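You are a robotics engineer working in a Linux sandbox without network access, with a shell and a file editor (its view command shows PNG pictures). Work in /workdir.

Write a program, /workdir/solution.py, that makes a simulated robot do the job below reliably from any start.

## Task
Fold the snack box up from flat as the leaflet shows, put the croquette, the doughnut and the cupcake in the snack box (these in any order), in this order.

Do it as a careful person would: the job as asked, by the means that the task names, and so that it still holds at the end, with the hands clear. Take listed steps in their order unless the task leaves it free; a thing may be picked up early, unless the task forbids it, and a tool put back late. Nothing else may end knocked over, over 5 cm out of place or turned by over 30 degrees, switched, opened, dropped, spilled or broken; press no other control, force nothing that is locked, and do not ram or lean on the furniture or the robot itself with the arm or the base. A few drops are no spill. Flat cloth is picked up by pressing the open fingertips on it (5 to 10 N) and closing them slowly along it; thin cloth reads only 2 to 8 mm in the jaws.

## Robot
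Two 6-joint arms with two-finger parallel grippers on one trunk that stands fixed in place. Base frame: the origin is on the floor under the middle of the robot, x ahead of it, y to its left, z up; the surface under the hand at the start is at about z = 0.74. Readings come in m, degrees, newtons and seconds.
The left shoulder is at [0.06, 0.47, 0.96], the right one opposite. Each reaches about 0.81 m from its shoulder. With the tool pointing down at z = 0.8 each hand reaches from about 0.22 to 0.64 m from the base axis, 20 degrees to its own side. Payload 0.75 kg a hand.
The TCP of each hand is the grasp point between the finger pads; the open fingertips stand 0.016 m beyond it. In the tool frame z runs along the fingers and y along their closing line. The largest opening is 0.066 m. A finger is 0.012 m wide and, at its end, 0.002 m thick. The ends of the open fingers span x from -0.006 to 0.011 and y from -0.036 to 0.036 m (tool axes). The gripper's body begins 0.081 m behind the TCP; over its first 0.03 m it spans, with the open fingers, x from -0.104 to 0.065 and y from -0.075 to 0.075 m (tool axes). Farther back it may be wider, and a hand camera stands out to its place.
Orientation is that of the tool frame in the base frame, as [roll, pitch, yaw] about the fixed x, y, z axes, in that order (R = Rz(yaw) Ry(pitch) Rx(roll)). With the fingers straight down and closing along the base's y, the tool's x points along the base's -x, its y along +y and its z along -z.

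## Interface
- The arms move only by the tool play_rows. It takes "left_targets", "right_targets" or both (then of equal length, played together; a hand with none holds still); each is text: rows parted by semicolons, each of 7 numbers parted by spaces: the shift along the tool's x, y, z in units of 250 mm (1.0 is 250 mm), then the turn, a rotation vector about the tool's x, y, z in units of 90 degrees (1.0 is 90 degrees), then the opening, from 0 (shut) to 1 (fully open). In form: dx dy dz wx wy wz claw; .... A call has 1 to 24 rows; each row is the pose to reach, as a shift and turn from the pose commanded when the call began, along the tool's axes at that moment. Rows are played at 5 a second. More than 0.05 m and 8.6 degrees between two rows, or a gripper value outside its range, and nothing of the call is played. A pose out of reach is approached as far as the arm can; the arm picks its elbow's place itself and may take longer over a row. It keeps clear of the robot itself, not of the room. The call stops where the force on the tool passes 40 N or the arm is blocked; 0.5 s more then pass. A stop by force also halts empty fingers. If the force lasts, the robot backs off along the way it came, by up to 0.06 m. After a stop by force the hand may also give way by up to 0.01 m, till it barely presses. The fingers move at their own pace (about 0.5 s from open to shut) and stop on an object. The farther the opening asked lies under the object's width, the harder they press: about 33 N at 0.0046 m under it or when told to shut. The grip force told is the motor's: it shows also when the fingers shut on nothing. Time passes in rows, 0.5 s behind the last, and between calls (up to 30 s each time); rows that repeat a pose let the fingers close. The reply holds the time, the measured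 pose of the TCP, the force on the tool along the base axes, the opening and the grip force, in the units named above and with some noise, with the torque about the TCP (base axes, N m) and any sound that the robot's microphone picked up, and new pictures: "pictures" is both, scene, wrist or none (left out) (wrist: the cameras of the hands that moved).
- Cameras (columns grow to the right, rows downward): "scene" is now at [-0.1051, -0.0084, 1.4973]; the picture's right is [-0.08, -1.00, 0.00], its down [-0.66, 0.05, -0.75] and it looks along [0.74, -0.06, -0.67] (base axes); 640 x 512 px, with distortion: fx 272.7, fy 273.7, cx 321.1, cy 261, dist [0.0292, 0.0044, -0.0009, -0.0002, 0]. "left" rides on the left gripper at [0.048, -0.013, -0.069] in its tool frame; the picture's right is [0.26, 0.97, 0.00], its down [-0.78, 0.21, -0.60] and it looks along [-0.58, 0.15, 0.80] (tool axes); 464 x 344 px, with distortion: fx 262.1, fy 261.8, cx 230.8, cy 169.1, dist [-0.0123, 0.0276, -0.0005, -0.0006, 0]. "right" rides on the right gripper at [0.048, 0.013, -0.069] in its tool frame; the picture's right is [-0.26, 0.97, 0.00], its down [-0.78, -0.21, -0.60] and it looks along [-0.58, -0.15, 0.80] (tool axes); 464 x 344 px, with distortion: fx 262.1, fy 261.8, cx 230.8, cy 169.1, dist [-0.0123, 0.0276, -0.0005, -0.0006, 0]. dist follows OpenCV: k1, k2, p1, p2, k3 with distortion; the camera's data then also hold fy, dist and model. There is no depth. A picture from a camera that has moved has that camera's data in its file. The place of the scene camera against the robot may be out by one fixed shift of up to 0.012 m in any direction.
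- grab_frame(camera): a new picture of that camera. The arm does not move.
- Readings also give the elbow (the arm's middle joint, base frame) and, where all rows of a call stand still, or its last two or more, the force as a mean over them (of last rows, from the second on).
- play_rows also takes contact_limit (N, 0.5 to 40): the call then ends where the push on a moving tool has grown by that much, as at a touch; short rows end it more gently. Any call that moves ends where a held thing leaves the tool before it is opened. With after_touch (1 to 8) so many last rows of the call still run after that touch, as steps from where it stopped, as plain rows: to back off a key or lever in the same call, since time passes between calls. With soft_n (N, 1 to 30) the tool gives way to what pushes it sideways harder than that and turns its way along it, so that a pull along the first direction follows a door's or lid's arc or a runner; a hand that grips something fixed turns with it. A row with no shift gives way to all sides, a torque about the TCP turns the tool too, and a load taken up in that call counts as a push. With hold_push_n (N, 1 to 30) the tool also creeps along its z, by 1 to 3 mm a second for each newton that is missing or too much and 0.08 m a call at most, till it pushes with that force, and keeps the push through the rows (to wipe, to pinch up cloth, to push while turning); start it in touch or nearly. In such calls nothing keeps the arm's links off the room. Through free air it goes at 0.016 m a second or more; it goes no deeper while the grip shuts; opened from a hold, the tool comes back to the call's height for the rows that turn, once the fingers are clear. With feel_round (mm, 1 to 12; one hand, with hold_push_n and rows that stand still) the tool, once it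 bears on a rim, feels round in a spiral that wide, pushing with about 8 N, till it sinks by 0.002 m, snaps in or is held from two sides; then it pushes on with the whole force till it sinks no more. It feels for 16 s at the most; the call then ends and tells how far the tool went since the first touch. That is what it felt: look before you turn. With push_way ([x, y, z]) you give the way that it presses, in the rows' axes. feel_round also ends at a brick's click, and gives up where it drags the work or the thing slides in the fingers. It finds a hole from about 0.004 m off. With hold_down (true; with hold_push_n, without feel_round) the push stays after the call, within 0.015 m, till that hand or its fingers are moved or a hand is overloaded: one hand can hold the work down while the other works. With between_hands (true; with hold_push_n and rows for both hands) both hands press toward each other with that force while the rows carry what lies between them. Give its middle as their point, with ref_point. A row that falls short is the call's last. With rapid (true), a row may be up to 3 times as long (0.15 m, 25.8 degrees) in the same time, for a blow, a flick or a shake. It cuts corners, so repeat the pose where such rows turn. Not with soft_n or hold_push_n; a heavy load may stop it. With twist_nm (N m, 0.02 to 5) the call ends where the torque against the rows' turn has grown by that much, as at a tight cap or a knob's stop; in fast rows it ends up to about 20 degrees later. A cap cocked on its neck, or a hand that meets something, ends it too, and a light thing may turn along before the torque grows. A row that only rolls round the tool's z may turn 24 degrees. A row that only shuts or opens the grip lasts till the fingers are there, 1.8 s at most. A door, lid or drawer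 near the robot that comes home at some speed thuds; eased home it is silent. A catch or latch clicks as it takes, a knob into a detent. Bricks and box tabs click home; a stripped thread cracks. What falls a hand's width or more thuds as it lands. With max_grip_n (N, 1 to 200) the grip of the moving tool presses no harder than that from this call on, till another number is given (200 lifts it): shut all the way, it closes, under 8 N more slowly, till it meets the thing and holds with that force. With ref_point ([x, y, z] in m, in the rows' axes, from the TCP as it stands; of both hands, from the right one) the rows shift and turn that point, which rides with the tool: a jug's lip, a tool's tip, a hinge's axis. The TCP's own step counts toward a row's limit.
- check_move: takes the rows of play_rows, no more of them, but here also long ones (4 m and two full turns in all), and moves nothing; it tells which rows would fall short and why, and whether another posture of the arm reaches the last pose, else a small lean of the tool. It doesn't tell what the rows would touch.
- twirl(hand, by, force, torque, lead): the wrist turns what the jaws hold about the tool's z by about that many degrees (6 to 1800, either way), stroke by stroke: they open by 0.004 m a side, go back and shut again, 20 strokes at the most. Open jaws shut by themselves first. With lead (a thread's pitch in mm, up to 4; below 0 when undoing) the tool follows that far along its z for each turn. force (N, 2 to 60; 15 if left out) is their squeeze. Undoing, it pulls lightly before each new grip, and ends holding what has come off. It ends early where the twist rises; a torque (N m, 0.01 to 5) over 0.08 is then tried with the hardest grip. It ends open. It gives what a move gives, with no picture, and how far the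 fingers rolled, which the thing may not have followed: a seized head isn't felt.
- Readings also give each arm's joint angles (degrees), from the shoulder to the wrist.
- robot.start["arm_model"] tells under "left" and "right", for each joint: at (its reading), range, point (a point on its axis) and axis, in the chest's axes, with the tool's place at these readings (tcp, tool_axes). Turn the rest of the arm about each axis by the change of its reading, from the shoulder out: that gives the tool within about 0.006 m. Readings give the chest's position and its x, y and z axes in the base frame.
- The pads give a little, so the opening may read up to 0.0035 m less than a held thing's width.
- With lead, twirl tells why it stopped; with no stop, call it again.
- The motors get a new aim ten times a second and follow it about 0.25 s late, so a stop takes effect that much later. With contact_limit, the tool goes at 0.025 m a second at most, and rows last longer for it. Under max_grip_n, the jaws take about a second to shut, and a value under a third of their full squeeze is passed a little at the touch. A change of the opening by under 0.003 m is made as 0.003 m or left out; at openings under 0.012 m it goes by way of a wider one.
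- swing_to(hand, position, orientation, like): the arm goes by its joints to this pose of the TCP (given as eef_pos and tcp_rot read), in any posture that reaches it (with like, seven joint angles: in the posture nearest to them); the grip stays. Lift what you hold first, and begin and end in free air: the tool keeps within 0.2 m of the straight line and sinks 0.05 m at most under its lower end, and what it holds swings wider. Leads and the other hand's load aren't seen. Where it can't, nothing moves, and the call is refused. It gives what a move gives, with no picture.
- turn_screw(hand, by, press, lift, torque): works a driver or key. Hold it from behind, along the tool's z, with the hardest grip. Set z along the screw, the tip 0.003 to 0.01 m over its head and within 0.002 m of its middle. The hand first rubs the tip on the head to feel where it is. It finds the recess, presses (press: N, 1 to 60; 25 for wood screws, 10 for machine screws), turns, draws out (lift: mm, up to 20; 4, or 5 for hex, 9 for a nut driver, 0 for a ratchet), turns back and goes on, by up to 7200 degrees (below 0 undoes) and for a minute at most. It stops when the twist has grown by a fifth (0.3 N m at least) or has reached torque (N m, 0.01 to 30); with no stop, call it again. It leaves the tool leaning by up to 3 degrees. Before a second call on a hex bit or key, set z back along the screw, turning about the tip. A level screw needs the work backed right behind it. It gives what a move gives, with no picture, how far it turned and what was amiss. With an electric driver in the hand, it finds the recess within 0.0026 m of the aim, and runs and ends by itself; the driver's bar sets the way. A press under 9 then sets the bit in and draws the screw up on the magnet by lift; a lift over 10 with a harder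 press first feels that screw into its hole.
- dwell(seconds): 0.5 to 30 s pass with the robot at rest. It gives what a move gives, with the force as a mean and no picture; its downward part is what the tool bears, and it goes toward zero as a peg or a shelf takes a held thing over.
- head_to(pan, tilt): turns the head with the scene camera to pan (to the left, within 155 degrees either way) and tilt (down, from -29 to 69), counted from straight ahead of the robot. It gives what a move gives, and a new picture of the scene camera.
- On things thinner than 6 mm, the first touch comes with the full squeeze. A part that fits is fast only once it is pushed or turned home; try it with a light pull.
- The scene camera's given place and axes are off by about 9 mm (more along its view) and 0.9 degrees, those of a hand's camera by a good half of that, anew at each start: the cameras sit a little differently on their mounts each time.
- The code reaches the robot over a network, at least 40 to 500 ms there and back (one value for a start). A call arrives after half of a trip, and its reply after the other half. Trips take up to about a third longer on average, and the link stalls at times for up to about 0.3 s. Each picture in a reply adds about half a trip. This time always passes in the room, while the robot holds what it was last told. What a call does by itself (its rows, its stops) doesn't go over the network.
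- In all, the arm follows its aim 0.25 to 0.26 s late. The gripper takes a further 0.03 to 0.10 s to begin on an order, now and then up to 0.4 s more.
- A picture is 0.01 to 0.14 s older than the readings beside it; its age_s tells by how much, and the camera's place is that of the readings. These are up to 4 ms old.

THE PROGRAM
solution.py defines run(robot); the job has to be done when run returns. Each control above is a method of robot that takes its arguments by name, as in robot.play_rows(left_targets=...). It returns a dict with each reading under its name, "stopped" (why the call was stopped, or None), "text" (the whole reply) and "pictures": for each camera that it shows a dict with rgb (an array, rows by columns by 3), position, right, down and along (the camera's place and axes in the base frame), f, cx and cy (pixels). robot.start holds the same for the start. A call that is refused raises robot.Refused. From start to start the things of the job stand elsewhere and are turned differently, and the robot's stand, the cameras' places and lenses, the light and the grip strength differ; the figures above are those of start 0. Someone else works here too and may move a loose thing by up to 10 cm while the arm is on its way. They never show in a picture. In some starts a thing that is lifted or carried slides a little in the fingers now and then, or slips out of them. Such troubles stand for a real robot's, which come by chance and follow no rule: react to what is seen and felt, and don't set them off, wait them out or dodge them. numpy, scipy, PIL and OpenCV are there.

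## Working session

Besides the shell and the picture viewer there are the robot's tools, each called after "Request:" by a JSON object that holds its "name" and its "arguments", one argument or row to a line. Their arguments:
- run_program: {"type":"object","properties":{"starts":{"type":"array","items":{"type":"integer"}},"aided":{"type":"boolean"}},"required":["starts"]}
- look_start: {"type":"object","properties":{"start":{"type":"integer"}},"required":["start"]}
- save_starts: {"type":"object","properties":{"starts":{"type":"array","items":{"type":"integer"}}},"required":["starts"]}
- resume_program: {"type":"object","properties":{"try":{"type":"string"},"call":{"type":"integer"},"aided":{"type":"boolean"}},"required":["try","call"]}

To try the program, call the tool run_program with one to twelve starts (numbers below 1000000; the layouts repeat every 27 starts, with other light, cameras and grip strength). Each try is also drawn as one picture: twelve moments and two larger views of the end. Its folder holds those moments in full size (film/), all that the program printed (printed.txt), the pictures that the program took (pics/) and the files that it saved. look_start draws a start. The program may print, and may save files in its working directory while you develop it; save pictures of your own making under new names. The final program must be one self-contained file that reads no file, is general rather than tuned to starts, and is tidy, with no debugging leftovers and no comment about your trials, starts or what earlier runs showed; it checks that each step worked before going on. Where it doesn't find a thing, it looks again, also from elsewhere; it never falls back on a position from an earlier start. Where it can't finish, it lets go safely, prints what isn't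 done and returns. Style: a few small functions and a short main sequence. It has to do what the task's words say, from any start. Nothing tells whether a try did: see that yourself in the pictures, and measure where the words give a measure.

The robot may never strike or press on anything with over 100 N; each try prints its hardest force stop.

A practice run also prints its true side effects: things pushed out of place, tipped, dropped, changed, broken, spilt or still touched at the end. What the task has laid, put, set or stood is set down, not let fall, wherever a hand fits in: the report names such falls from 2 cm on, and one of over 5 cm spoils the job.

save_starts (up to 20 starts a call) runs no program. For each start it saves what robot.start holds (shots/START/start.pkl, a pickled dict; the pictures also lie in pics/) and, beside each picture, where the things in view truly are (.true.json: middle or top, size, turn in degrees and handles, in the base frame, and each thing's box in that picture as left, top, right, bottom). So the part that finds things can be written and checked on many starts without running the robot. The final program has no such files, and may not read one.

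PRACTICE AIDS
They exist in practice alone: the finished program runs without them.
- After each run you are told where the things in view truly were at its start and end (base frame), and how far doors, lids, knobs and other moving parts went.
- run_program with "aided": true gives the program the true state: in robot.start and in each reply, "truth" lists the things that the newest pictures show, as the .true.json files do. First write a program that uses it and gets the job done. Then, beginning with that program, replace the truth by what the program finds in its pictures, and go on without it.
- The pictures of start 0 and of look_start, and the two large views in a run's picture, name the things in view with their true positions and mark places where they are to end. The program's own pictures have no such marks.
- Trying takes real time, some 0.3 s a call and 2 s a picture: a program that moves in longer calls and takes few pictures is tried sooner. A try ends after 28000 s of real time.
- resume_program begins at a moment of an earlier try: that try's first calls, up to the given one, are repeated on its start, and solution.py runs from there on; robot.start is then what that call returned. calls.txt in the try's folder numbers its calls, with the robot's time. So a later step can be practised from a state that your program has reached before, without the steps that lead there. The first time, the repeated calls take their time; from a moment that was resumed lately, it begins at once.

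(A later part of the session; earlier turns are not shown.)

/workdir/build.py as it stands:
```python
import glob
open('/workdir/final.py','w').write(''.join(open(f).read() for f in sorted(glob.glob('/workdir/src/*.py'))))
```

```bash
cd /workdir && ls && cmp final.py solution.py && echo same && wc -l final.py && grep -n "def fold_ear" -A60 src/e_ends.py | head -150
```

```text
__pycache__
build.py
dev.py
dev_retry.py
dev_solution.py
f.sh
fake.py
fake2.py
final.py
final_075.py
final_077.py
final_089.py
final_093.py
fitk.py
harness.py
last.sh
lay.py
o.sh
p.sh
parts
parts_old62
parts_old63
pics
prim.py
q.sh
r.sh
reach.py
runs
s.sh
shots
show.py
sol_fold.py
solution.py
src
src_076
src_089
src_093
st.py
start0
tools_v.py
v
vis.py
same
1340 final.py
41:def fold_ear(hand, box, holder, side):
42-    """An ear that springs back too far would block the end wall, so it is swept again, and further."""
43-    ear, last = ('ear', side, hand.side), 135
44-    for first, shorter in (-48, 0), (-70, 0.006), (-70, 0), (-70, 0.01):
45-        sweep_ear(hand, box, side, first, last, (0.045 if side < 0 else 0.037) - shorter)
46-        view, x = look_at_end(hand, box, holder, guesses=[{ear: 0}, {ear: 80}])
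47-        box.creases[ear] = deg = view.ear_angle(x, box.creases, ear)
48-        if deg > 78 or deg and last == 148:
49-            return
50-        last = 148 if deg else last
51-    if not box.creases[ear]:
52-        raise Failed('an ear does not stay folded in')
53-
54-
55-def lift_flap(hand, box, holder):
56-    """The holder tips the box up; a finger goes under the end's flap and lifts it."""
57-    def at(out, up, lean=48):
58-        return tip_at(box.centre + end * (HALF_LENGTH + out) + UP * up, slanted(hand, box, lean), 1, end)
59-
60-    end, (p, R) = hand.side * box.left, holder.pose
61-    pivot, Q = box.centre - end * 0.2, turn(np.cross(end, UP), 9.7)
62-    holder.sync()
63-    holder.ease()
64-    holder.settle(p + UP * 0.006, R, 0, tolerance=0.003)
65-    hand.move(at(0.135, 0.1))
66-    holder.settle(pivot + Q @ (p - pivot), Q @ R, 0, swing=4)
67-    hand.settle(*at(0.125, 0.06), step=0.015)
68-    hand.settle(*at(0.076, 0.025), step=0.01)
69-    holder.move((p, R, 0), step=0.005, swing=2)
70-    holder.press(10, 8, hold_down=True)
71-    hand.follow([at(radius * cos(deg), radius * sin(deg), 55 - deg / 5)
72-                 for radius, deg in ((0.074, 32), (0.068, 45), (0.062, 60), (0.06, 75), (0.06, 88), (0.06, 98))])
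73-    hand.wait(2)
74-    hand.move(at(0.016, 0.058, 37), at(0.042, 0.042, 37), at(0.125, 0.09, 37), step=0.012)
75-    hand.sync()
76-
77-
78-def raise_flap(hand, box, holder):
79-    outer = 'outer', hand.side
80-    for _ in range(4):
81-        steady(holder, box)
82-        lift_flap(hand, box, holder)
83-        box.creases[outer] = 49
84-        look_at_end(hand, box, holder, [outer], [{outer: 0}, {outer: 25}])
85-        if box.creases[outer] > 35:
86-            return
87-    raise Failed('an end wall does not come up')
88-
89-
90-def nudge_near_wall(hand, box):
91-    """Sets the free long wall upright, else its ear stands too high for the flap to roll over it."""
92-    def at(out, up):
93-        point = box.centre + hand.side * box.left * 0.06 - box.far * (HALF_WIDTH + out) + UP * up
94-        return tip_at(point, slanted(hand, box))
95-
96-    hand.move(at(0.04, 0.11))
97-    hand.settle(*at(0.04, 0.034), step=0.015, tolerance=0.003)
98-    hand.follow([at(out, 0.034) for out in (0.02, 0.01, 0.005)], most=0.008)
99-    hand.move(at(0.035, 0.04), at(0.04, 0.11), step=0.015)
100-    box.creases['wall', -1] = max(box.creases['wall', -1], 84)
101-
```

```bash
cd /workdir && diff final_093.py final.py
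```

```text
363,366c363,366
<     def shows_folded(self, x, creases, ear):
<         """Whether the ear's cut edge shows as a line across the box's end."""
<         rows = OUTLINES[ear][(OUTLINES[ear][:, :2] > [0.02, 0.012]).all(1)]
<         for deg in range(60, 121, 4):
---
>     def ear_angle(self, x, creases, ear):
>         """The angle at which the ear's cut edge shows as a line across the box's end, or 0 if it doesn't."""
>         rows, angles, scores = OUTLINES[ear][(OUTLINES[ear][:, :2] > [0.02, 0.012]).all(1)], np.arange(56, 121, 2), []
>         for deg in angles:
373,375c373,375
<             if np.minimum(steps[seen], 0.2).sum() > 0.125 * (seen.sum() + 2):
<                 return True
<         return False
---
>             scores.append(np.minimum(steps[seen], 0.2).sum() / (seen.sum() + 2))
>         weights = np.maximum(np.array(scores) - 0.85 * max(scores), 0)
>         return np.average(angles, weights=weights) if max(scores) > 0.125 else 0
896,897c896,897
< def sweep_ear(hand, box, side, first, radius):
<     """A fingertip sweeps the ear round, from the angle first to well past its place."""
---
> def sweep_ear(hand, box, side, first, last, radius):
>     """A fingertip sweeps the ear round, from the angle first to the angle last, well past its place."""
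907c907
<     if hand.follow(map(at, np.linspace(first, 132, 14)[1:]), most=0.016, lag=0.032):
---
>     if hand.follow(map(at, np.linspace(first, last, 14)[1:]), most=0.016, lag=0.032):
909c909
<         hand.move(*map(at, np.linspace(132, 60, 7)), (at(60)[0] + UP * 0.06 + end * 0.03, R, 0), step=0.012)
---
>         hand.move(*map(at, np.linspace(last, 60, 7)), (at(60)[0] + UP * 0.06 + end * 0.03, R, 0), step=0.012)
917c917,918
<     ear = 'ear', side, hand.side
---
>     """An ear that springs back too far would block the end wall, so it is swept again, and further."""
>     ear, last = ('ear', side, hand.side), 135
919c920
<         sweep_ear(hand, box, side, first, (0.045 if side < 0 else 0.037) - shorter)
---
>         sweep_ear(hand, box, side, first, last, (0.045 if side < 0 else 0.037) - shorter)
921,922c922,923
<         box.creases[ear] = 83 if view.shows_folded(x, box.creases, ear) else 0
<         if box.creases[ear]:
---
>         box.creases[ear] = deg = view.ear_angle(x, box.creases, ear)
>         if deg > 78 or deg and last == 148:
924c925,927
<     raise Failed('an ear does not stay folded in')
---
>         last = 148 if deg else last
>     if not box.creases[ear]:
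>         raise Failed('an ear does not stay folded in')
```

```bash
cd /workdir && sed -i 's/if deg > 78 or deg and last == 148:/if deg > 78 or deg and last == 145:/; s/last = 148 if deg else last/last = 145 if deg else last/; s/ear, last = (.ear., side, hand.side), 135/ear, last = ('"'"'ear'"'"', side, hand.side), 134/' src/e_ends.py && python3 build.py && cp final.py solution.py && sed -n 915,928p solution.py && cp final.py final_095.py && cp -r src src_095
```

```text
def fold_ear(hand, box, holder, side):
    """An ear that springs back too far would block the end wall, so it is swept again, and further."""
    ear, last = ('ear', side, hand.side), 134
    for first, shorter in (-48, 0), (-70, 0.006), (-70, 0), (-70, 0.01):
        sweep_ear(hand, box, side, first, last, (0.045 if side < 0 else 0.037) - shorter)
        view, x = look_at_end(hand, box, holder, guesses=[{ear: 0}, {ear: 80}])
        box.creases[ear] = deg = view.ear_angle(x, box.creases, ear)
        if deg > 78 or deg and last == 145:
            return
        last = 145 if deg else last
    if not box.creases[ear]:
        raise Failed('an ear does not stay folded in')
```

Request:
{"name": "run_program", "arguments": {
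  "starts": [1047,1048,1049,1050,1051,1052,1053,1054,1055,1056,1057,1063]
}}

```text
start 1047: the program ran to its end; ended at 1042 s after 632 calls; force stops 0; side effects: none; picture: runs/095_start1047/film.png
truly, at the start (base frame, m): snack box middle [0.322, 0.117, 0.741], turned 101.0 degrees; croquette middle [0.298, -0.375, 0.759], turned 146.0 degrees; snack box inside top [0.318, 0.116, 0.743], turned 101.0 degrees; doughnut middle [0.346, -0.305, 0.756], turned 146.0 degrees; cupcake middle [0.396, -0.233, 0.763], turned 146.0 degrees; snack box left outer wall middle [0.345, -0.003, 0.741], turned to 0.0 degrees (shut 90.0, open 0.0); snack box left wall top middle [0.351, -0.03, 0.741], turned to 0.0 degrees (shut 90.0, open 0.0); snack box left front ear middle [0.433, 0.013, 0.741], turned to 0.0 degrees (shut 90.0, open 0.0); snack box left inner wall middle [0.356, -0.056, 0.741], turned to 0.0 degrees (shut 90.0, open 0.0); snack box front wall middle [0.41, 0.135, 0.741], turned to 0.0 degrees (shut 90.0, open 0.0); snack box left back ear middle [0.258, -0.022, 0.741], turned to 0.0 degrees (shut 90.0, open 0.0); snack box back wall middle [0.233, 0.099, 0.741], turned to 0.0 degrees (shut 90.0, open 0.0); cake tray middle [0.346, -0.305, 0.746], turned 146.0 degrees; snack box right outer wall middle [0.298, 0.237, 0.741], turned to 0.0 degrees (shut 90.0, open 0.0); snack box right front ear middle [0.385, 0.256, 0.741], turned to 0.0 degrees (shut 90.0, open 0.0); snack box right back ear middle [0.21, 0.222, 0.741], turned to 0.0 degrees (shut 90.0, open 0.0)
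truly, at the end (base frame, m): snack box middle [0.408, 0.02, 0.741], turned -3.0 degrees; croquette middle [0.402, 0.018, 0.758], turned -94.0 degrees; snack box inside top [0.408, 0.024, 0.743], turned -3.0 degrees; doughnut middle [0.35, 0.022, 0.755], turned 113.0 degrees; cupcake middle [0.453, 0.022, 0.762], turned 107.0 degrees; cake tray middle [0.346, -0.305, 0.746], turned 146.0 degrees; snack box back wall middle [0.411, 0.087, 0.766], turned to 89.5 degrees (shut 90.0, open 0.0); snack box left wall top middle [0.313, 0.025, 0.79], turned to 87.5 degrees (shut 90.0, open 0.0); snack box front wall middle [0.404, -0.046, 0.766], turned to 90.5 degrees (shut 90.0, open 0.0); snack box left inner wall middle [0.316, 0.025, 0.766], turned to 91.6 degrees (shut 90.0, open 0.0); snack box left outer wall middle [0.309, 0.025, 0.766], turned to 89.4 degrees (shut 90.0, open 0.0); snack box right back ear middle [0.505, 0.052, 0.765], turned to 89.6 degrees (shut 90.0, open 0.0); snack box right wall top middle [0.503, 0.015, 0.79], turned to 85.5 degrees (shut 90.0, open 0.0)
truly, parts that move: snack box left outer wall turns from 90 (shut) to 0 (open) degrees: 0 at the start, -5.1 to 90.6 on the way, 89.4 at the end; snack box left wall top turns from 90 (shut) to 0 (open) degrees: 0 at the start, -0.1 to 99.5 on the way, 87.5 at the end; snack box left front ear turns from 90 (shut) to 0 (open) degrees: 0 at the start, 0 to 143.1 on the way, 89.6 at the end; snack box left inner wall turns from 90 (shut) to 0 (open) degrees: 0 at the start, 0 to 99.3 on the way, 91.6 at the end; snack box front wall turns from 90 (shut) to 0 (open) degrees: 0 at the start, 0 to 128.4 on the way, 90.5 at the end; snack box left back ear turns from 90 (shut) to 0 (open) degrees: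 0 at the start, -19.5 to 141.6 on the way, 89.5 at the end; snack box back wall turns from 90 (shut) to 0 (open) degrees: 0 at the start, 0 to 145.1 on the way, 89.5 at the end; snack box right outer wall turns from 90 (shut) to 0 (open) degrees: 0 at the start, -0.4 to 90.7 on the way, 89.4 at the end
The box is folded and the food is in it.

start 1048: the program ran to its end; ended at 915 s after 605 calls; force stops 0; side effects: none; picture: runs/095_start1048/film.png
truly, at the start (base frame, m): snack box middle [0.453, 0.175, 0.741], turned 97.0 degrees; croquette middle [0.428, -0.378, 0.759], turned 144.0 degrees; snack box inside top [0.449, 0.174, 0.743], turned 97.0 degrees; doughnut middle [0.479, -0.31, 0.756], turned 144.0 degrees; cupcake middle [0.531, -0.239, 0.763], turned 144.0 degrees; snack box left back ear middle [0.381, 0.04, 0.741], turned to 0.0 degrees (shut 90.0, open 0.0); snack box back wall middle [0.363, 0.163, 0.741], turned to 0.0 degrees (shut 90.0, open 0.0); snack box left outer wall middle [0.469, 0.054, 0.741], turned to 0.0 degrees (shut 90.0, open 0.0); snack box left wall top middle [0.473, 0.026, 0.741], turned to 0.0 degrees (shut 90.0, open 0.0); snack box left inner wall middle [0.476, 0.0, 0.741], turned to 0.0 degrees (shut 90.0, open 0.0); cake tray middle [0.479, -0.31, 0.746], turned 144.0 degrees; snack box right back ear middle [0.349, 0.287, 0.741], turned to 0.0 degrees (shut 90.0, open 0.0); snack box left front ear middle [0.558, 0.063, 0.741], turned to 0.0 degrees (shut 90.0, open 0.0); snack box front wall middle [0.543, 0.187, 0.741], turned to 0.0 degrees (shut 90.0, open 0.0); snack box right outer wall middle [0.437, 0.296, 0.741], turned to 0.0 degrees (shut 90.0, open 0.0); snack box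 right wall top middle [0.434, 0.324, 0.741], turned to 0.0 degrees (shut 90.0, open 0.0)
truly, at the end (base frame, m): snack box middle [0.394, 0.024, 0.741], turned -1.0 degrees; croquette middle [0.39, 0.02, 0.758], turned -90.0 degrees; snack box inside top [0.394, 0.028, 0.743], turned -1.0 degrees; doughnut middle [0.343, 0.025, 0.755], turned 121.0 degrees; cupcake middle [0.451, 0.027, 0.762], turned 116.0 degrees; cake tray middle [0.478, -0.31, 0.746], turned 144.0 degrees; snack box back wall middle [0.395, 0.091, 0.766], turned to 89.5 degrees (shut 90.0, open 0.0); snack box left wall top middle [0.298, 0.026, 0.79], turned to 81.9 degrees (shut 90.0, open 0.0); snack box front wall middle [0.392, -0.042, 0.766], turned to 90.4 degrees (shut 90.0, open 0.0); snack box left inner wall middle [0.302, 0.026, 0.767], turned to 97.2 degrees (shut 90.0, open 0.0); snack box left outer wall middle [0.295, 0.026, 0.766], turned to 89.5 degrees (shut 90.0, open 0.0); snack box right back ear middle [0.489, 0.059, 0.765], turned to 89.6 degrees (shut 90.0, open 0.0); snack box right wall top middle [0.489, 0.022, 0.79], turned to 88.5 degrees (shut 90.0, open 0.0); snack box right inner wall middle [0.485, 0.022, 0.766], turned to 90.6 degrees (shut 90.0, open 0.0); snack box right outer wall middle [0.492, 0.022, 0.766], turned to 89.4 degrees (shut 90.0, open 0.0)
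truly, parts that move: snack box left back ear turns from 90 (shut) to 0 (open) degrees: 0 at the start, -19.5 to 136.2 on the way, 89.6 at the end; snack box back wall turns from 90 (shut) to 0 (open) degrees: 0 at the start, 0 to 145.1 on the way, 89.5 at the end; snack box left outer wall turns from 90 (shut) to 0 (open) degrees: 0 at the start, 0 to 90.7 on the way, 89.5 at the end; snack box left wall top turns from 90 (shut) to 0 (open) degrees: 0 at the start, 0 to 99.5 on the way, 81.9 at the end; snack box left inner wall turns from 90 (shut) to 0 (open) degrees: 0 at the start, 0 to 101.8 on the way, 97.2 at the end; snack box right back ear turns from 90 (shut) to 0 (open) degrees: 0 at the start, -19.5 to 140.5 on the way, 89.6 at the end; snack box left front ear turns from 90 (shut) to 0 (open) degrees: 0 at the start, 0 to 143.1 on the way, 89.6 at the end; snack box front wall turns from 90 (shut) to 0 (open) degrees: 0 at the start, 0 to 129.5 on the way, 90.4 at the end
The box is folded and the food is in it.

start 1049: the program ran to its end; ended at 1246 s after 616 calls; force stops 0; side effects: none; picture: runs/095_start1049/film.png
truly, at the start (base frame, m): snack box middle [0.42, 0.091, 0.741], turned -50.0 degrees; croquette middle [0.521, -0.26, 0.759], turned 100.0 degrees; snack box inside top [0.423, 0.094, 0.743], turned -50.0 degrees; doughnut middle [0.605, -0.245, 0.756], turned 100.0 degrees; cupcake middle [0.691, -0.231, 0.763], turned 100.0 degrees; snack box front wall middle [0.35, 0.033, 0.741], turned to 0.0 degrees (shut 90.0, open 0.0); snack box left front ear middle [0.272, 0.13, 0.741], turned to 0.0 degrees (shut 90.0, open 0.0); snack box left outer wall middle [0.342, 0.186, 0.741], turned to 0.0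 degrees (shut 90.0, open 0.0); snack box left wall top middle [0.324, 0.207, 0.741], turned to 0.0 degrees (shut 90.0, open 0.0); snack box left inner wall middle [0.307, 0.227, 0.741], turned to 0.0 degrees (shut 90.0, open 0.0); snack box back wall middle [0.49, 0.149, 0.741], turned to 0.0 degrees (shut 90.0, open 0.0); snack box left back ear middle [0.409, 0.244, 0.741], turned to 0.0 degrees (shut 90.0, open 0.0); snack box right front ear middle [0.431, -0.061, 0.741], turned to 0.0 degrees (shut 90.0, open 0.0); snack box right outer wall middle [0.498, -0.003, 0.741], turned to 0.0 degrees (shut 90.0, open 0.0); snack box right wall top middle [0.516, -0.024, 0.741], turned to 0.0 degrees (shut 90.0, open 0.0); snack box right back ear middle [0.568, 0.053, 0.741], turned to 0.0 degrees (shut 90.0, open 0.0)
truly, at the end (base frame, m): snack box middle [0.388, 0.03, 0.741], turned 179.0 degrees; croquette middle [0.385, 0.031, 0.758], turned 88.0 degrees; snack box inside top [0.388, 0.026, 0.743], turned 179.0 degrees; doughnut middle [0.335, 0.029, 0.755], turned 78.0 degrees; cupcake middle [0.433, 0.021, 0.762], turned 77.0 degrees; snack box front wall middle [0.389, 0.097, 0.766], turned to 89.5 degrees (shut 90.0, open 0.0); cake tray middle [0.607, -0.245, 0.746], turned 100.0 degrees; snack box right wall top middle [0.293, 0.031, 0.79], turned to 85.2 degrees (shut 90.0, open 0.0); snack box back wall middle [0.387, -0.036, 0.766], turned to 90.6 degrees (shut 90.0, open 0.0); snack box left front ear middle [0.483, 0.066, 0.765], turned to 89.6 degrees (shut 90.0, open 0.0); snack box right inner wall middle [0.297, 0.031, 0.766], turned to 93.9 degrees (shut 90.0, open 0.0); snack box right outer wall middle [0.289, 0.031, 0.766], turned to 89.4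 degrees (shut 90.0, open 0.0); snack box left wall top middle [0.483, 0.029, 0.79], turned to 87.6 degrees (shut 90.0, open 0.0); snack box left inner wall middle [0.479, 0.029, 0.766], turned to 91.6 degrees (shut 90.0, open 0.0); snack box left outer wall middle [0.486, 0.029, 0.766], turned to 89.4 degrees (shut 90.0, open 0.0)
truly, parts that move: snack box front wall turns from 90 (shut) to 0 (open) degrees: 0 at the start, 0 to 143.1 on the way, 89.5 at the end; snack box left front ear turns from 90 (shut) to 0 (open) degrees: 0 at the start, -14.1 to 139.7 on the way, 89.6 at the end; snack box left outer wall turns from 90 (shut) to 0 (open) degrees: 0 at the start, 0 to 90.6 on the way, 89.4 at the end; snack box left wall top turns from 90 (shut) to 0 (open) degrees: 0 at the start, -0.1 to 99.4 on the way, 87.6 at the end; snack box left inner wall turns from 90 (shut) to 0 (open) degrees: 0 at the start, -0.1 to 99.3 on the way, 91.6 at the end; snack box back wall turns from 90 (shut) to 0 (open) degrees: 0 at the start, 0 to 129 on the way, 90.6 at the end; snack box left back ear turns from 90 (shut) to 0 (open) degrees: 0 at the start, 0 to 148.5 on the way, 89.6 at the end; snack box right front ear turns from 90 (shut) to 0 (open) degrees: 0 at the start, -14.1 to 136.6 on the way, 89.5 at the end
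The box is folded and the food is in it.

start 1050: the program ran to its end; ended at 1203 s after 732 calls; force stops 2, the hardest at 40 N; side effects: none; picture: runs/095_start1050/film.png
truly, at the start (base frame, m): snack box middle [0.353, 0.184, 0.741], turned -140.0 degrees; croquette middle [0.393, -0.202, 0.759], turned -20.0 degrees; snack box inside top [0.356, 0.181, 0.743], turned -140.0 degrees; doughnut middle [0.364, -0.282, 0.756], turned -20.0 degrees; cupcake middle [0.334, -0.365, 0.763], turned -20.0 degrees; cake tray middle [0.364, -0.282, 0.746], turned -20.0 degrees; snack box right outer wall middle [0.259, 0.105, 0.741], turned to 0.0 degrees (shut 90.0, open 0.0); snack box right back ear middle [0.315, 0.035, 0.741], turned to 0.0 degrees (shut 90.0, open 0.0); snack box back wall middle [0.411, 0.114, 0.741], turned to 0.0 degrees (shut 90.0, open 0.0); snack box right wall top middle [0.238, 0.087, 0.741], turned to 0.0 degrees (shut 90.0, open 0.0); snack box right inner wall middle [0.217, 0.07, 0.741], turned to 0.0 degrees (shut 90.0, open 0.0); snack box front wall middle [0.295, 0.253, 0.741], turned to 0.0 degrees (shut 90.0, open 0.0); snack box left outer wall middle [0.447, 0.262, 0.741], turned to 0.0 degrees (shut 90.0, open 0.0); snack box left back ear middle [0.506, 0.195, 0.741], turned to 0.0 degrees (shut 90.0, open 0.0); snack box left wall top middle [0.468, 0.28, 0.741], turned to 0.0 degrees (shut 90.0, open 0.0); snack box left front ear middle [0.391, 0.332, 0.741], turned to 0.0 degrees (shut 90.0, open 0.0)
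truly, at the end (base frame, m): snack box middle [0.395, 0.031, 0.741], turned 179.0 degrees; croquette middle [0.392, 0.031, 0.758], turned 89.0 degrees; snack box inside top [0.395, 0.027, 0.743], turned 179.0 degrees; doughnut middle [0.338, 0.032, 0.755], turned -51.0 degrees; cupcake middle [0.451, 0.036, 0.762], turned -40.0 degrees; cake tray middle [0.364, -0.282, 0.746], turned -20.0 degrees; snack box front wall middle [0.396, 0.098, 0.766], turned to 89.5 degrees (shut 90.0, open 0.0); snack box right wall top middle [0.3, 0.034, 0.79], turned to 85.1 degrees (shut 90.0, open 0.0); snack box right inner wall middle [0.303, 0.034, 0.767], turned to 94.0 degrees (shut 90.0, open 0.0); snack box right outer wall middle [0.296, 0.034, 0.766], turned to 89.4 degrees (shut 90.0, open 0.0); snack box left front ear middle [0.491, 0.066, 0.765], turned to 89.6 degrees (shut 90.0, open 0.0); snack box back wall middle [0.393, -0.035, 0.766], turned to 90.6 degrees (shut 90.0, open 0.0); snack box left wall top middle [0.49, 0.029, 0.79], turned to 90.1 degrees (shut 90.0, open 0.0); snack box left inner wall middle [0.486, 0.029, 0.766], turned to 89.0 degrees (shut 90.0, open 0.0); snack box left outer wall middle [0.493, 0.029, 0.766], turned to 89.4 degrees (shut 90.0, open 0.0)
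truly, parts that move: snack box right outer wall turns from 90 (shut) to 0 (open) degrees: 0 at the start, 0 to 90.8 on the way, 89.4 at the end; snack box right back ear turns from 90 (shut) to 0 (open) degrees: 0 at the start, 0 to 143 on the way, 89.6 at the end; snack box back wall turns from 90 (shut) to 0 (open) degrees: 0 at the start, 0 to 128.2 on the way, 90.6 at the end; snack box right wall top turns from 90 (shut) to 0 (open) degrees: 0 at the start, -0.1 to 98.9 on the way, 85.1 at the end; snack box right inner wall turns from 90 (shut) to 0 (open) degrees: 0 at the start, -0.1 to 109.2 on the way, 94 at the end; snack box front wall turns from 90 (shut) to 0 (open) degrees: 0 at the start, 0 to 144.7 on the way, 89.5 at the end; snack box left outer wall turns from 90 (shut) to 0 (open) degrees: 0 at the start, 0 to 90.9 on the way, 89.4 at the end; snack box left back ear turns from 90 (shut) to 0 (open) degrees: 0 at the start, 0 to 164 on the way, 89.6 at the end
The box is folded and the food is in it.

start 1051: the program ran to its end; ended at 1093 s after 692 calls; force stops 0; side effects: none; picture: runs/095_start1051/film.png
truly, at the start (base frame, m): snack box middle [0.375, 0.037, 0.741], turned -108.0 degrees; croquette middle [0.38, -0.447, 0.759], turned -164.0 degrees; snack box inside top [0.379, 0.036, 0.743], turned -108.0 degrees; doughnut middle [0.357, -0.365, 0.756], turned -164.0 degrees; cupcake middle [0.334, -0.281, 0.763], turned -164.0 degrees; snack box right front ear middle [0.251, -0.052, 0.741], turned to 0.0 degrees (shut 90.0, open 0.0); snack box right outer wall middle [0.336, -0.079, 0.741], turned to 0.0 degrees (shut 90.0, open 0.0); snack box front wall middle [0.289, 0.066, 0.741], turned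 to 0.0 degrees (shut 90.0, open 0.0); snack box right wall top middle [0.328, -0.105, 0.741], turned to 0.0 degrees (shut 90.0, open 0.0); snack box right inner wall middle [0.319, -0.131, 0.741], turned to 0.0 degrees (shut 90.0, open 0.0); snack box right back ear middle [0.42, -0.109, 0.741], turned to 0.0 degrees (shut 90.0, open 0.0); snack box back wall middle [0.461, 0.008, 0.741], turned to 0.0 degrees (shut 90.0, open 0.0); cake tray middle [0.357, -0.365, 0.746], turned -164.0 degrees; snack box left front ear middle [0.33, 0.183, 0.741], turned to 0.0 degrees (shut 90.0, open 0.0); snack box left outer wall middle [0.414, 0.153, 0.741], turned to 0.0 degrees (shut 90.0, open 0.0); snack box left wall top middle [0.423, 0.179, 0.741], turned to 0.0 degrees (shut 90.0, open 0.0)
truly, at the end (base frame, m): snack box middle [0.391, 0.035, 0.741], turned 178.0 degrees; croquette middle [0.393, 0.04, 0.758], turned -93.0 degrees; snack box inside top [0.391, 0.031, 0.743], turned 178.0 degrees; doughnut middle [0.446, 0.035, 0.755], turned 173.0 degrees; cupcake middle [0.332, 0.035, 0.762], turned 163.0 degrees; cake tray middle [0.357, -0.365, 0.746], turned -164.0 degrees; snack box front wall middle [0.394, 0.101, 0.766], turned to 89.5 degrees (shut 90.0, open 0.0); snack box right wall top middle [0.296, 0.039, 0.79], turned to 85.8 degrees (shut 90.0, open 0.0); snack box right inner wall middle [0.299, 0.039, 0.766], turned to 93.3 degrees (shut 90.0, open 0.0); snack box right outer wall middle [0.292, 0.039, 0.766], turned to 89.4 degrees (shut 90.0, open 0.0); snack box left front ear middle [0.487, 0.068, 0.765], turned to 89.6 degrees (shut 90.0, open 0.0); snack box back wall middle [0.388, -0.032, 0.766], turned to 90.3 degrees (shut 90.0, open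 0.0); snack box left wall top middle [0.486, 0.031, 0.79], turned to 85.3 degrees (shut 90.0, open 0.0); snack box left inner wall middle [0.482, 0.031, 0.766], turned to 93.8 degrees (shut 90.0, open 0.0); snack box left outer wall middle [0.489, 0.031, 0.766], turned to 89.4 degrees (shut 90.0, open 0.0)
truly, parts that move: snack box right front ear turns from 90 (shut) to 0 (open) degrees: 0 at the start, -10.3 to 138.6 on the way, 89.5 at the end; snack box right outer wall turns from 90 (shut) to 0 (open) degrees: 0 at the start, 0 to 91.4 on the way, 89.4 at the end; snack box front wall turns from 90 (shut) to 0 (open) degrees: 0 at the start, 0 to 141.3 on the way, 89.5 at the end; snack box right wall top turns from 90 (shut) to 0 (open) degrees: 0 at the start, 0 to 98.4 on the way, 85.8 at the end; snack box right inner wall turns from 90 (shut) to 0 (open) degrees: 0 at the start, 0 to 108.8 on the way, 93.3 at the end; snack box right back ear turns from 90 (shut) to 0 (open) degrees: 0 at the start, 0 to 159.1 on the way, 89.6 at the end; snack box back wall turns from 90 (shut) to 0 (open) degrees: 0 at the start, 0 to 127.9 on the way, 90.3 at the end; snack box left front ear turns from 90 (shut) to 0 (open) degrees: 0 at the start, -10.3 to 140.3 on the way, 89.6 at the end
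The box is folded and the food is in it.

start 1052: the program ran to its end; ended at 1114 s after 618 calls; force stops 0; side effects: none; picture: runs/095_start1052/film.png
truly, at the start (base frame, m): snack box middle [0.445, 0.152, 0.741], turned 80.0 degrees; croquette middle [0.403, -0.337, 0.759], turned 81.0 degrees; snack box inside top [0.441, 0.153, 0.743], turned 80.0 degrees; doughnut middle [0.487, -0.35, 0.756], turned 81.0 degrees; cupcake middle [0.573, -0.364, 0.763], turned 81.0 degrees; cake tray middle [0.487, -0.35, 0.746], turned 81.0 degrees; snack box left back ear middle [0.334, 0.046, 0.741], turned to 0.0 degrees (shut 90.0, open 0.0); snack box back wall middle [0.356, 0.169, 0.741], turned to 0.0 degrees (shut 90.0, open 0.0); snack box left outer wall middle [0.422, 0.032, 0.741], turned to 0.0 degrees (shut 90.0, open 0.0); snack box left wall top middle [0.417, 0.005, 0.741], turned to 0.0 degrees (shut 90.0, open 0.0); snack box left inner wall middle [0.413, -0.022, 0.741], turned to 0.0 degrees (shut 90.0, open 0.0); snack box left front ear middle [0.51, 0.014, 0.741], turned to 0.0 degrees (shut 90.0, open 0.0); snack box right back ear middle [0.38, 0.291, 0.741], turned to 0.0 degrees (shut 90.0, open 0.0); snack box front wall middle [0.534, 0.136, 0.741], turned to 0.0 degrees (shut 90.0, open 0.0); snack box right outer wall middle [0.467, 0.273, 0.741], turned to 0.0 degrees (shut 90.0, open 0.0); snack box right wall top middle [0.472, 0.3, 0.741], turned to 0.0 degrees (shut 90.0, open 0.0)
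truly, at the end (base frame, m): snack box middle [0.39, 0.034, 0.741], turned -2.0 degrees; croquette middle [0.387, 0.038, 0.758], turned 88.0 degrees; snack box inside top [0.39, 0.038, 0.743], turned -2.0 degrees; doughnut middle [0.33, 0.034, 0.755], turned 64.0 degrees; cupcake middle [0.444, 0.037, 0.762], turned 72.0 degrees; cake tray middle [0.487, -0.35, 0.746], turned 81.0 degrees; snack box back wall middle [0.393, 0.101, 0.766], turned to 89.5 degrees (shut 90.0, open 0.0); snack box left wall top middle [0.295, 0.037, 0.79], turned to 80.8 degrees (shut 90.0, open 0.0); snack box left inner wall middle [0.299, 0.037, 0.767], turned to 98.2 degrees (shut 90.0, open 0.0); snack box left outer wall middle [0.292, 0.037, 0.766], turned to 89.5 degrees (shut 90.0, open 0.0); snack box right back ear middle [0.487, 0.068, 0.765], turned to 89.6 degrees (shut 90.0, open 0.0); snack box front wall middle [0.388, -0.032, 0.766], turned to 90.4 degrees (shut 90.0, open 0.0); snack box right wall top middle [0.486, 0.031, 0.79], turned to 83.3 degrees (shut 90.0, open 0.0); snack box right inner wall middle [0.482, 0.031, 0.767], turned to 95.8 degrees (shut 90.0, open 0.0); snack box right outer wall middle [0.489, 0.03, 0.766], turned to 89.4 degrees (shut 90.0, open 0.0)
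truly, parts that move: snack box left back ear turns from 90 (shut) to 0 (open) degrees: 0 at the start, -14.8 to 155 on the way, 89.6 at the end; snack box back wall turns from 90 (shut) to 0 (open) degrees: 0 at the start, 0 to 143.4 on the way, 89.5 at the end; snack box left outer wall turns from 90 (shut) to 0 (open) degrees: 0 at the start, -5.3 to 90.8 on the way, 89.5 at the end; snack box left wall top turns from 90 (shut) to 0 (open) degrees: 0 at the start, 0 to 99.5 on the way, 80.8 at the end; snack box left inner wall turns from 90 (shut) to 0 (open) degrees: 0 at the start, -0.1 to 109.4 on the way, 98.2 at the end; snack box left front ear turns from 90 (shut) to 0 (open) degrees: 0 at the start, 0 to 144.3 on the way, 89.6 at the end; snack box right back ear turns from 90 (shut) to 0 (open) degrees: 0 at the start, -14.8 to 135.7 on the way, 89.6 at the end; snack box front wall turns from 90 (shut) to 0 (open) degrees: 0 at the start, 0 to 129.2 on the way, 90.4 at the end
The box is folded and the food is in it.

start 1053: the program ran to its end; ended at 981 s after 610 calls; force stops 0; side effects: none; picture: runs/095_start1053/film.png
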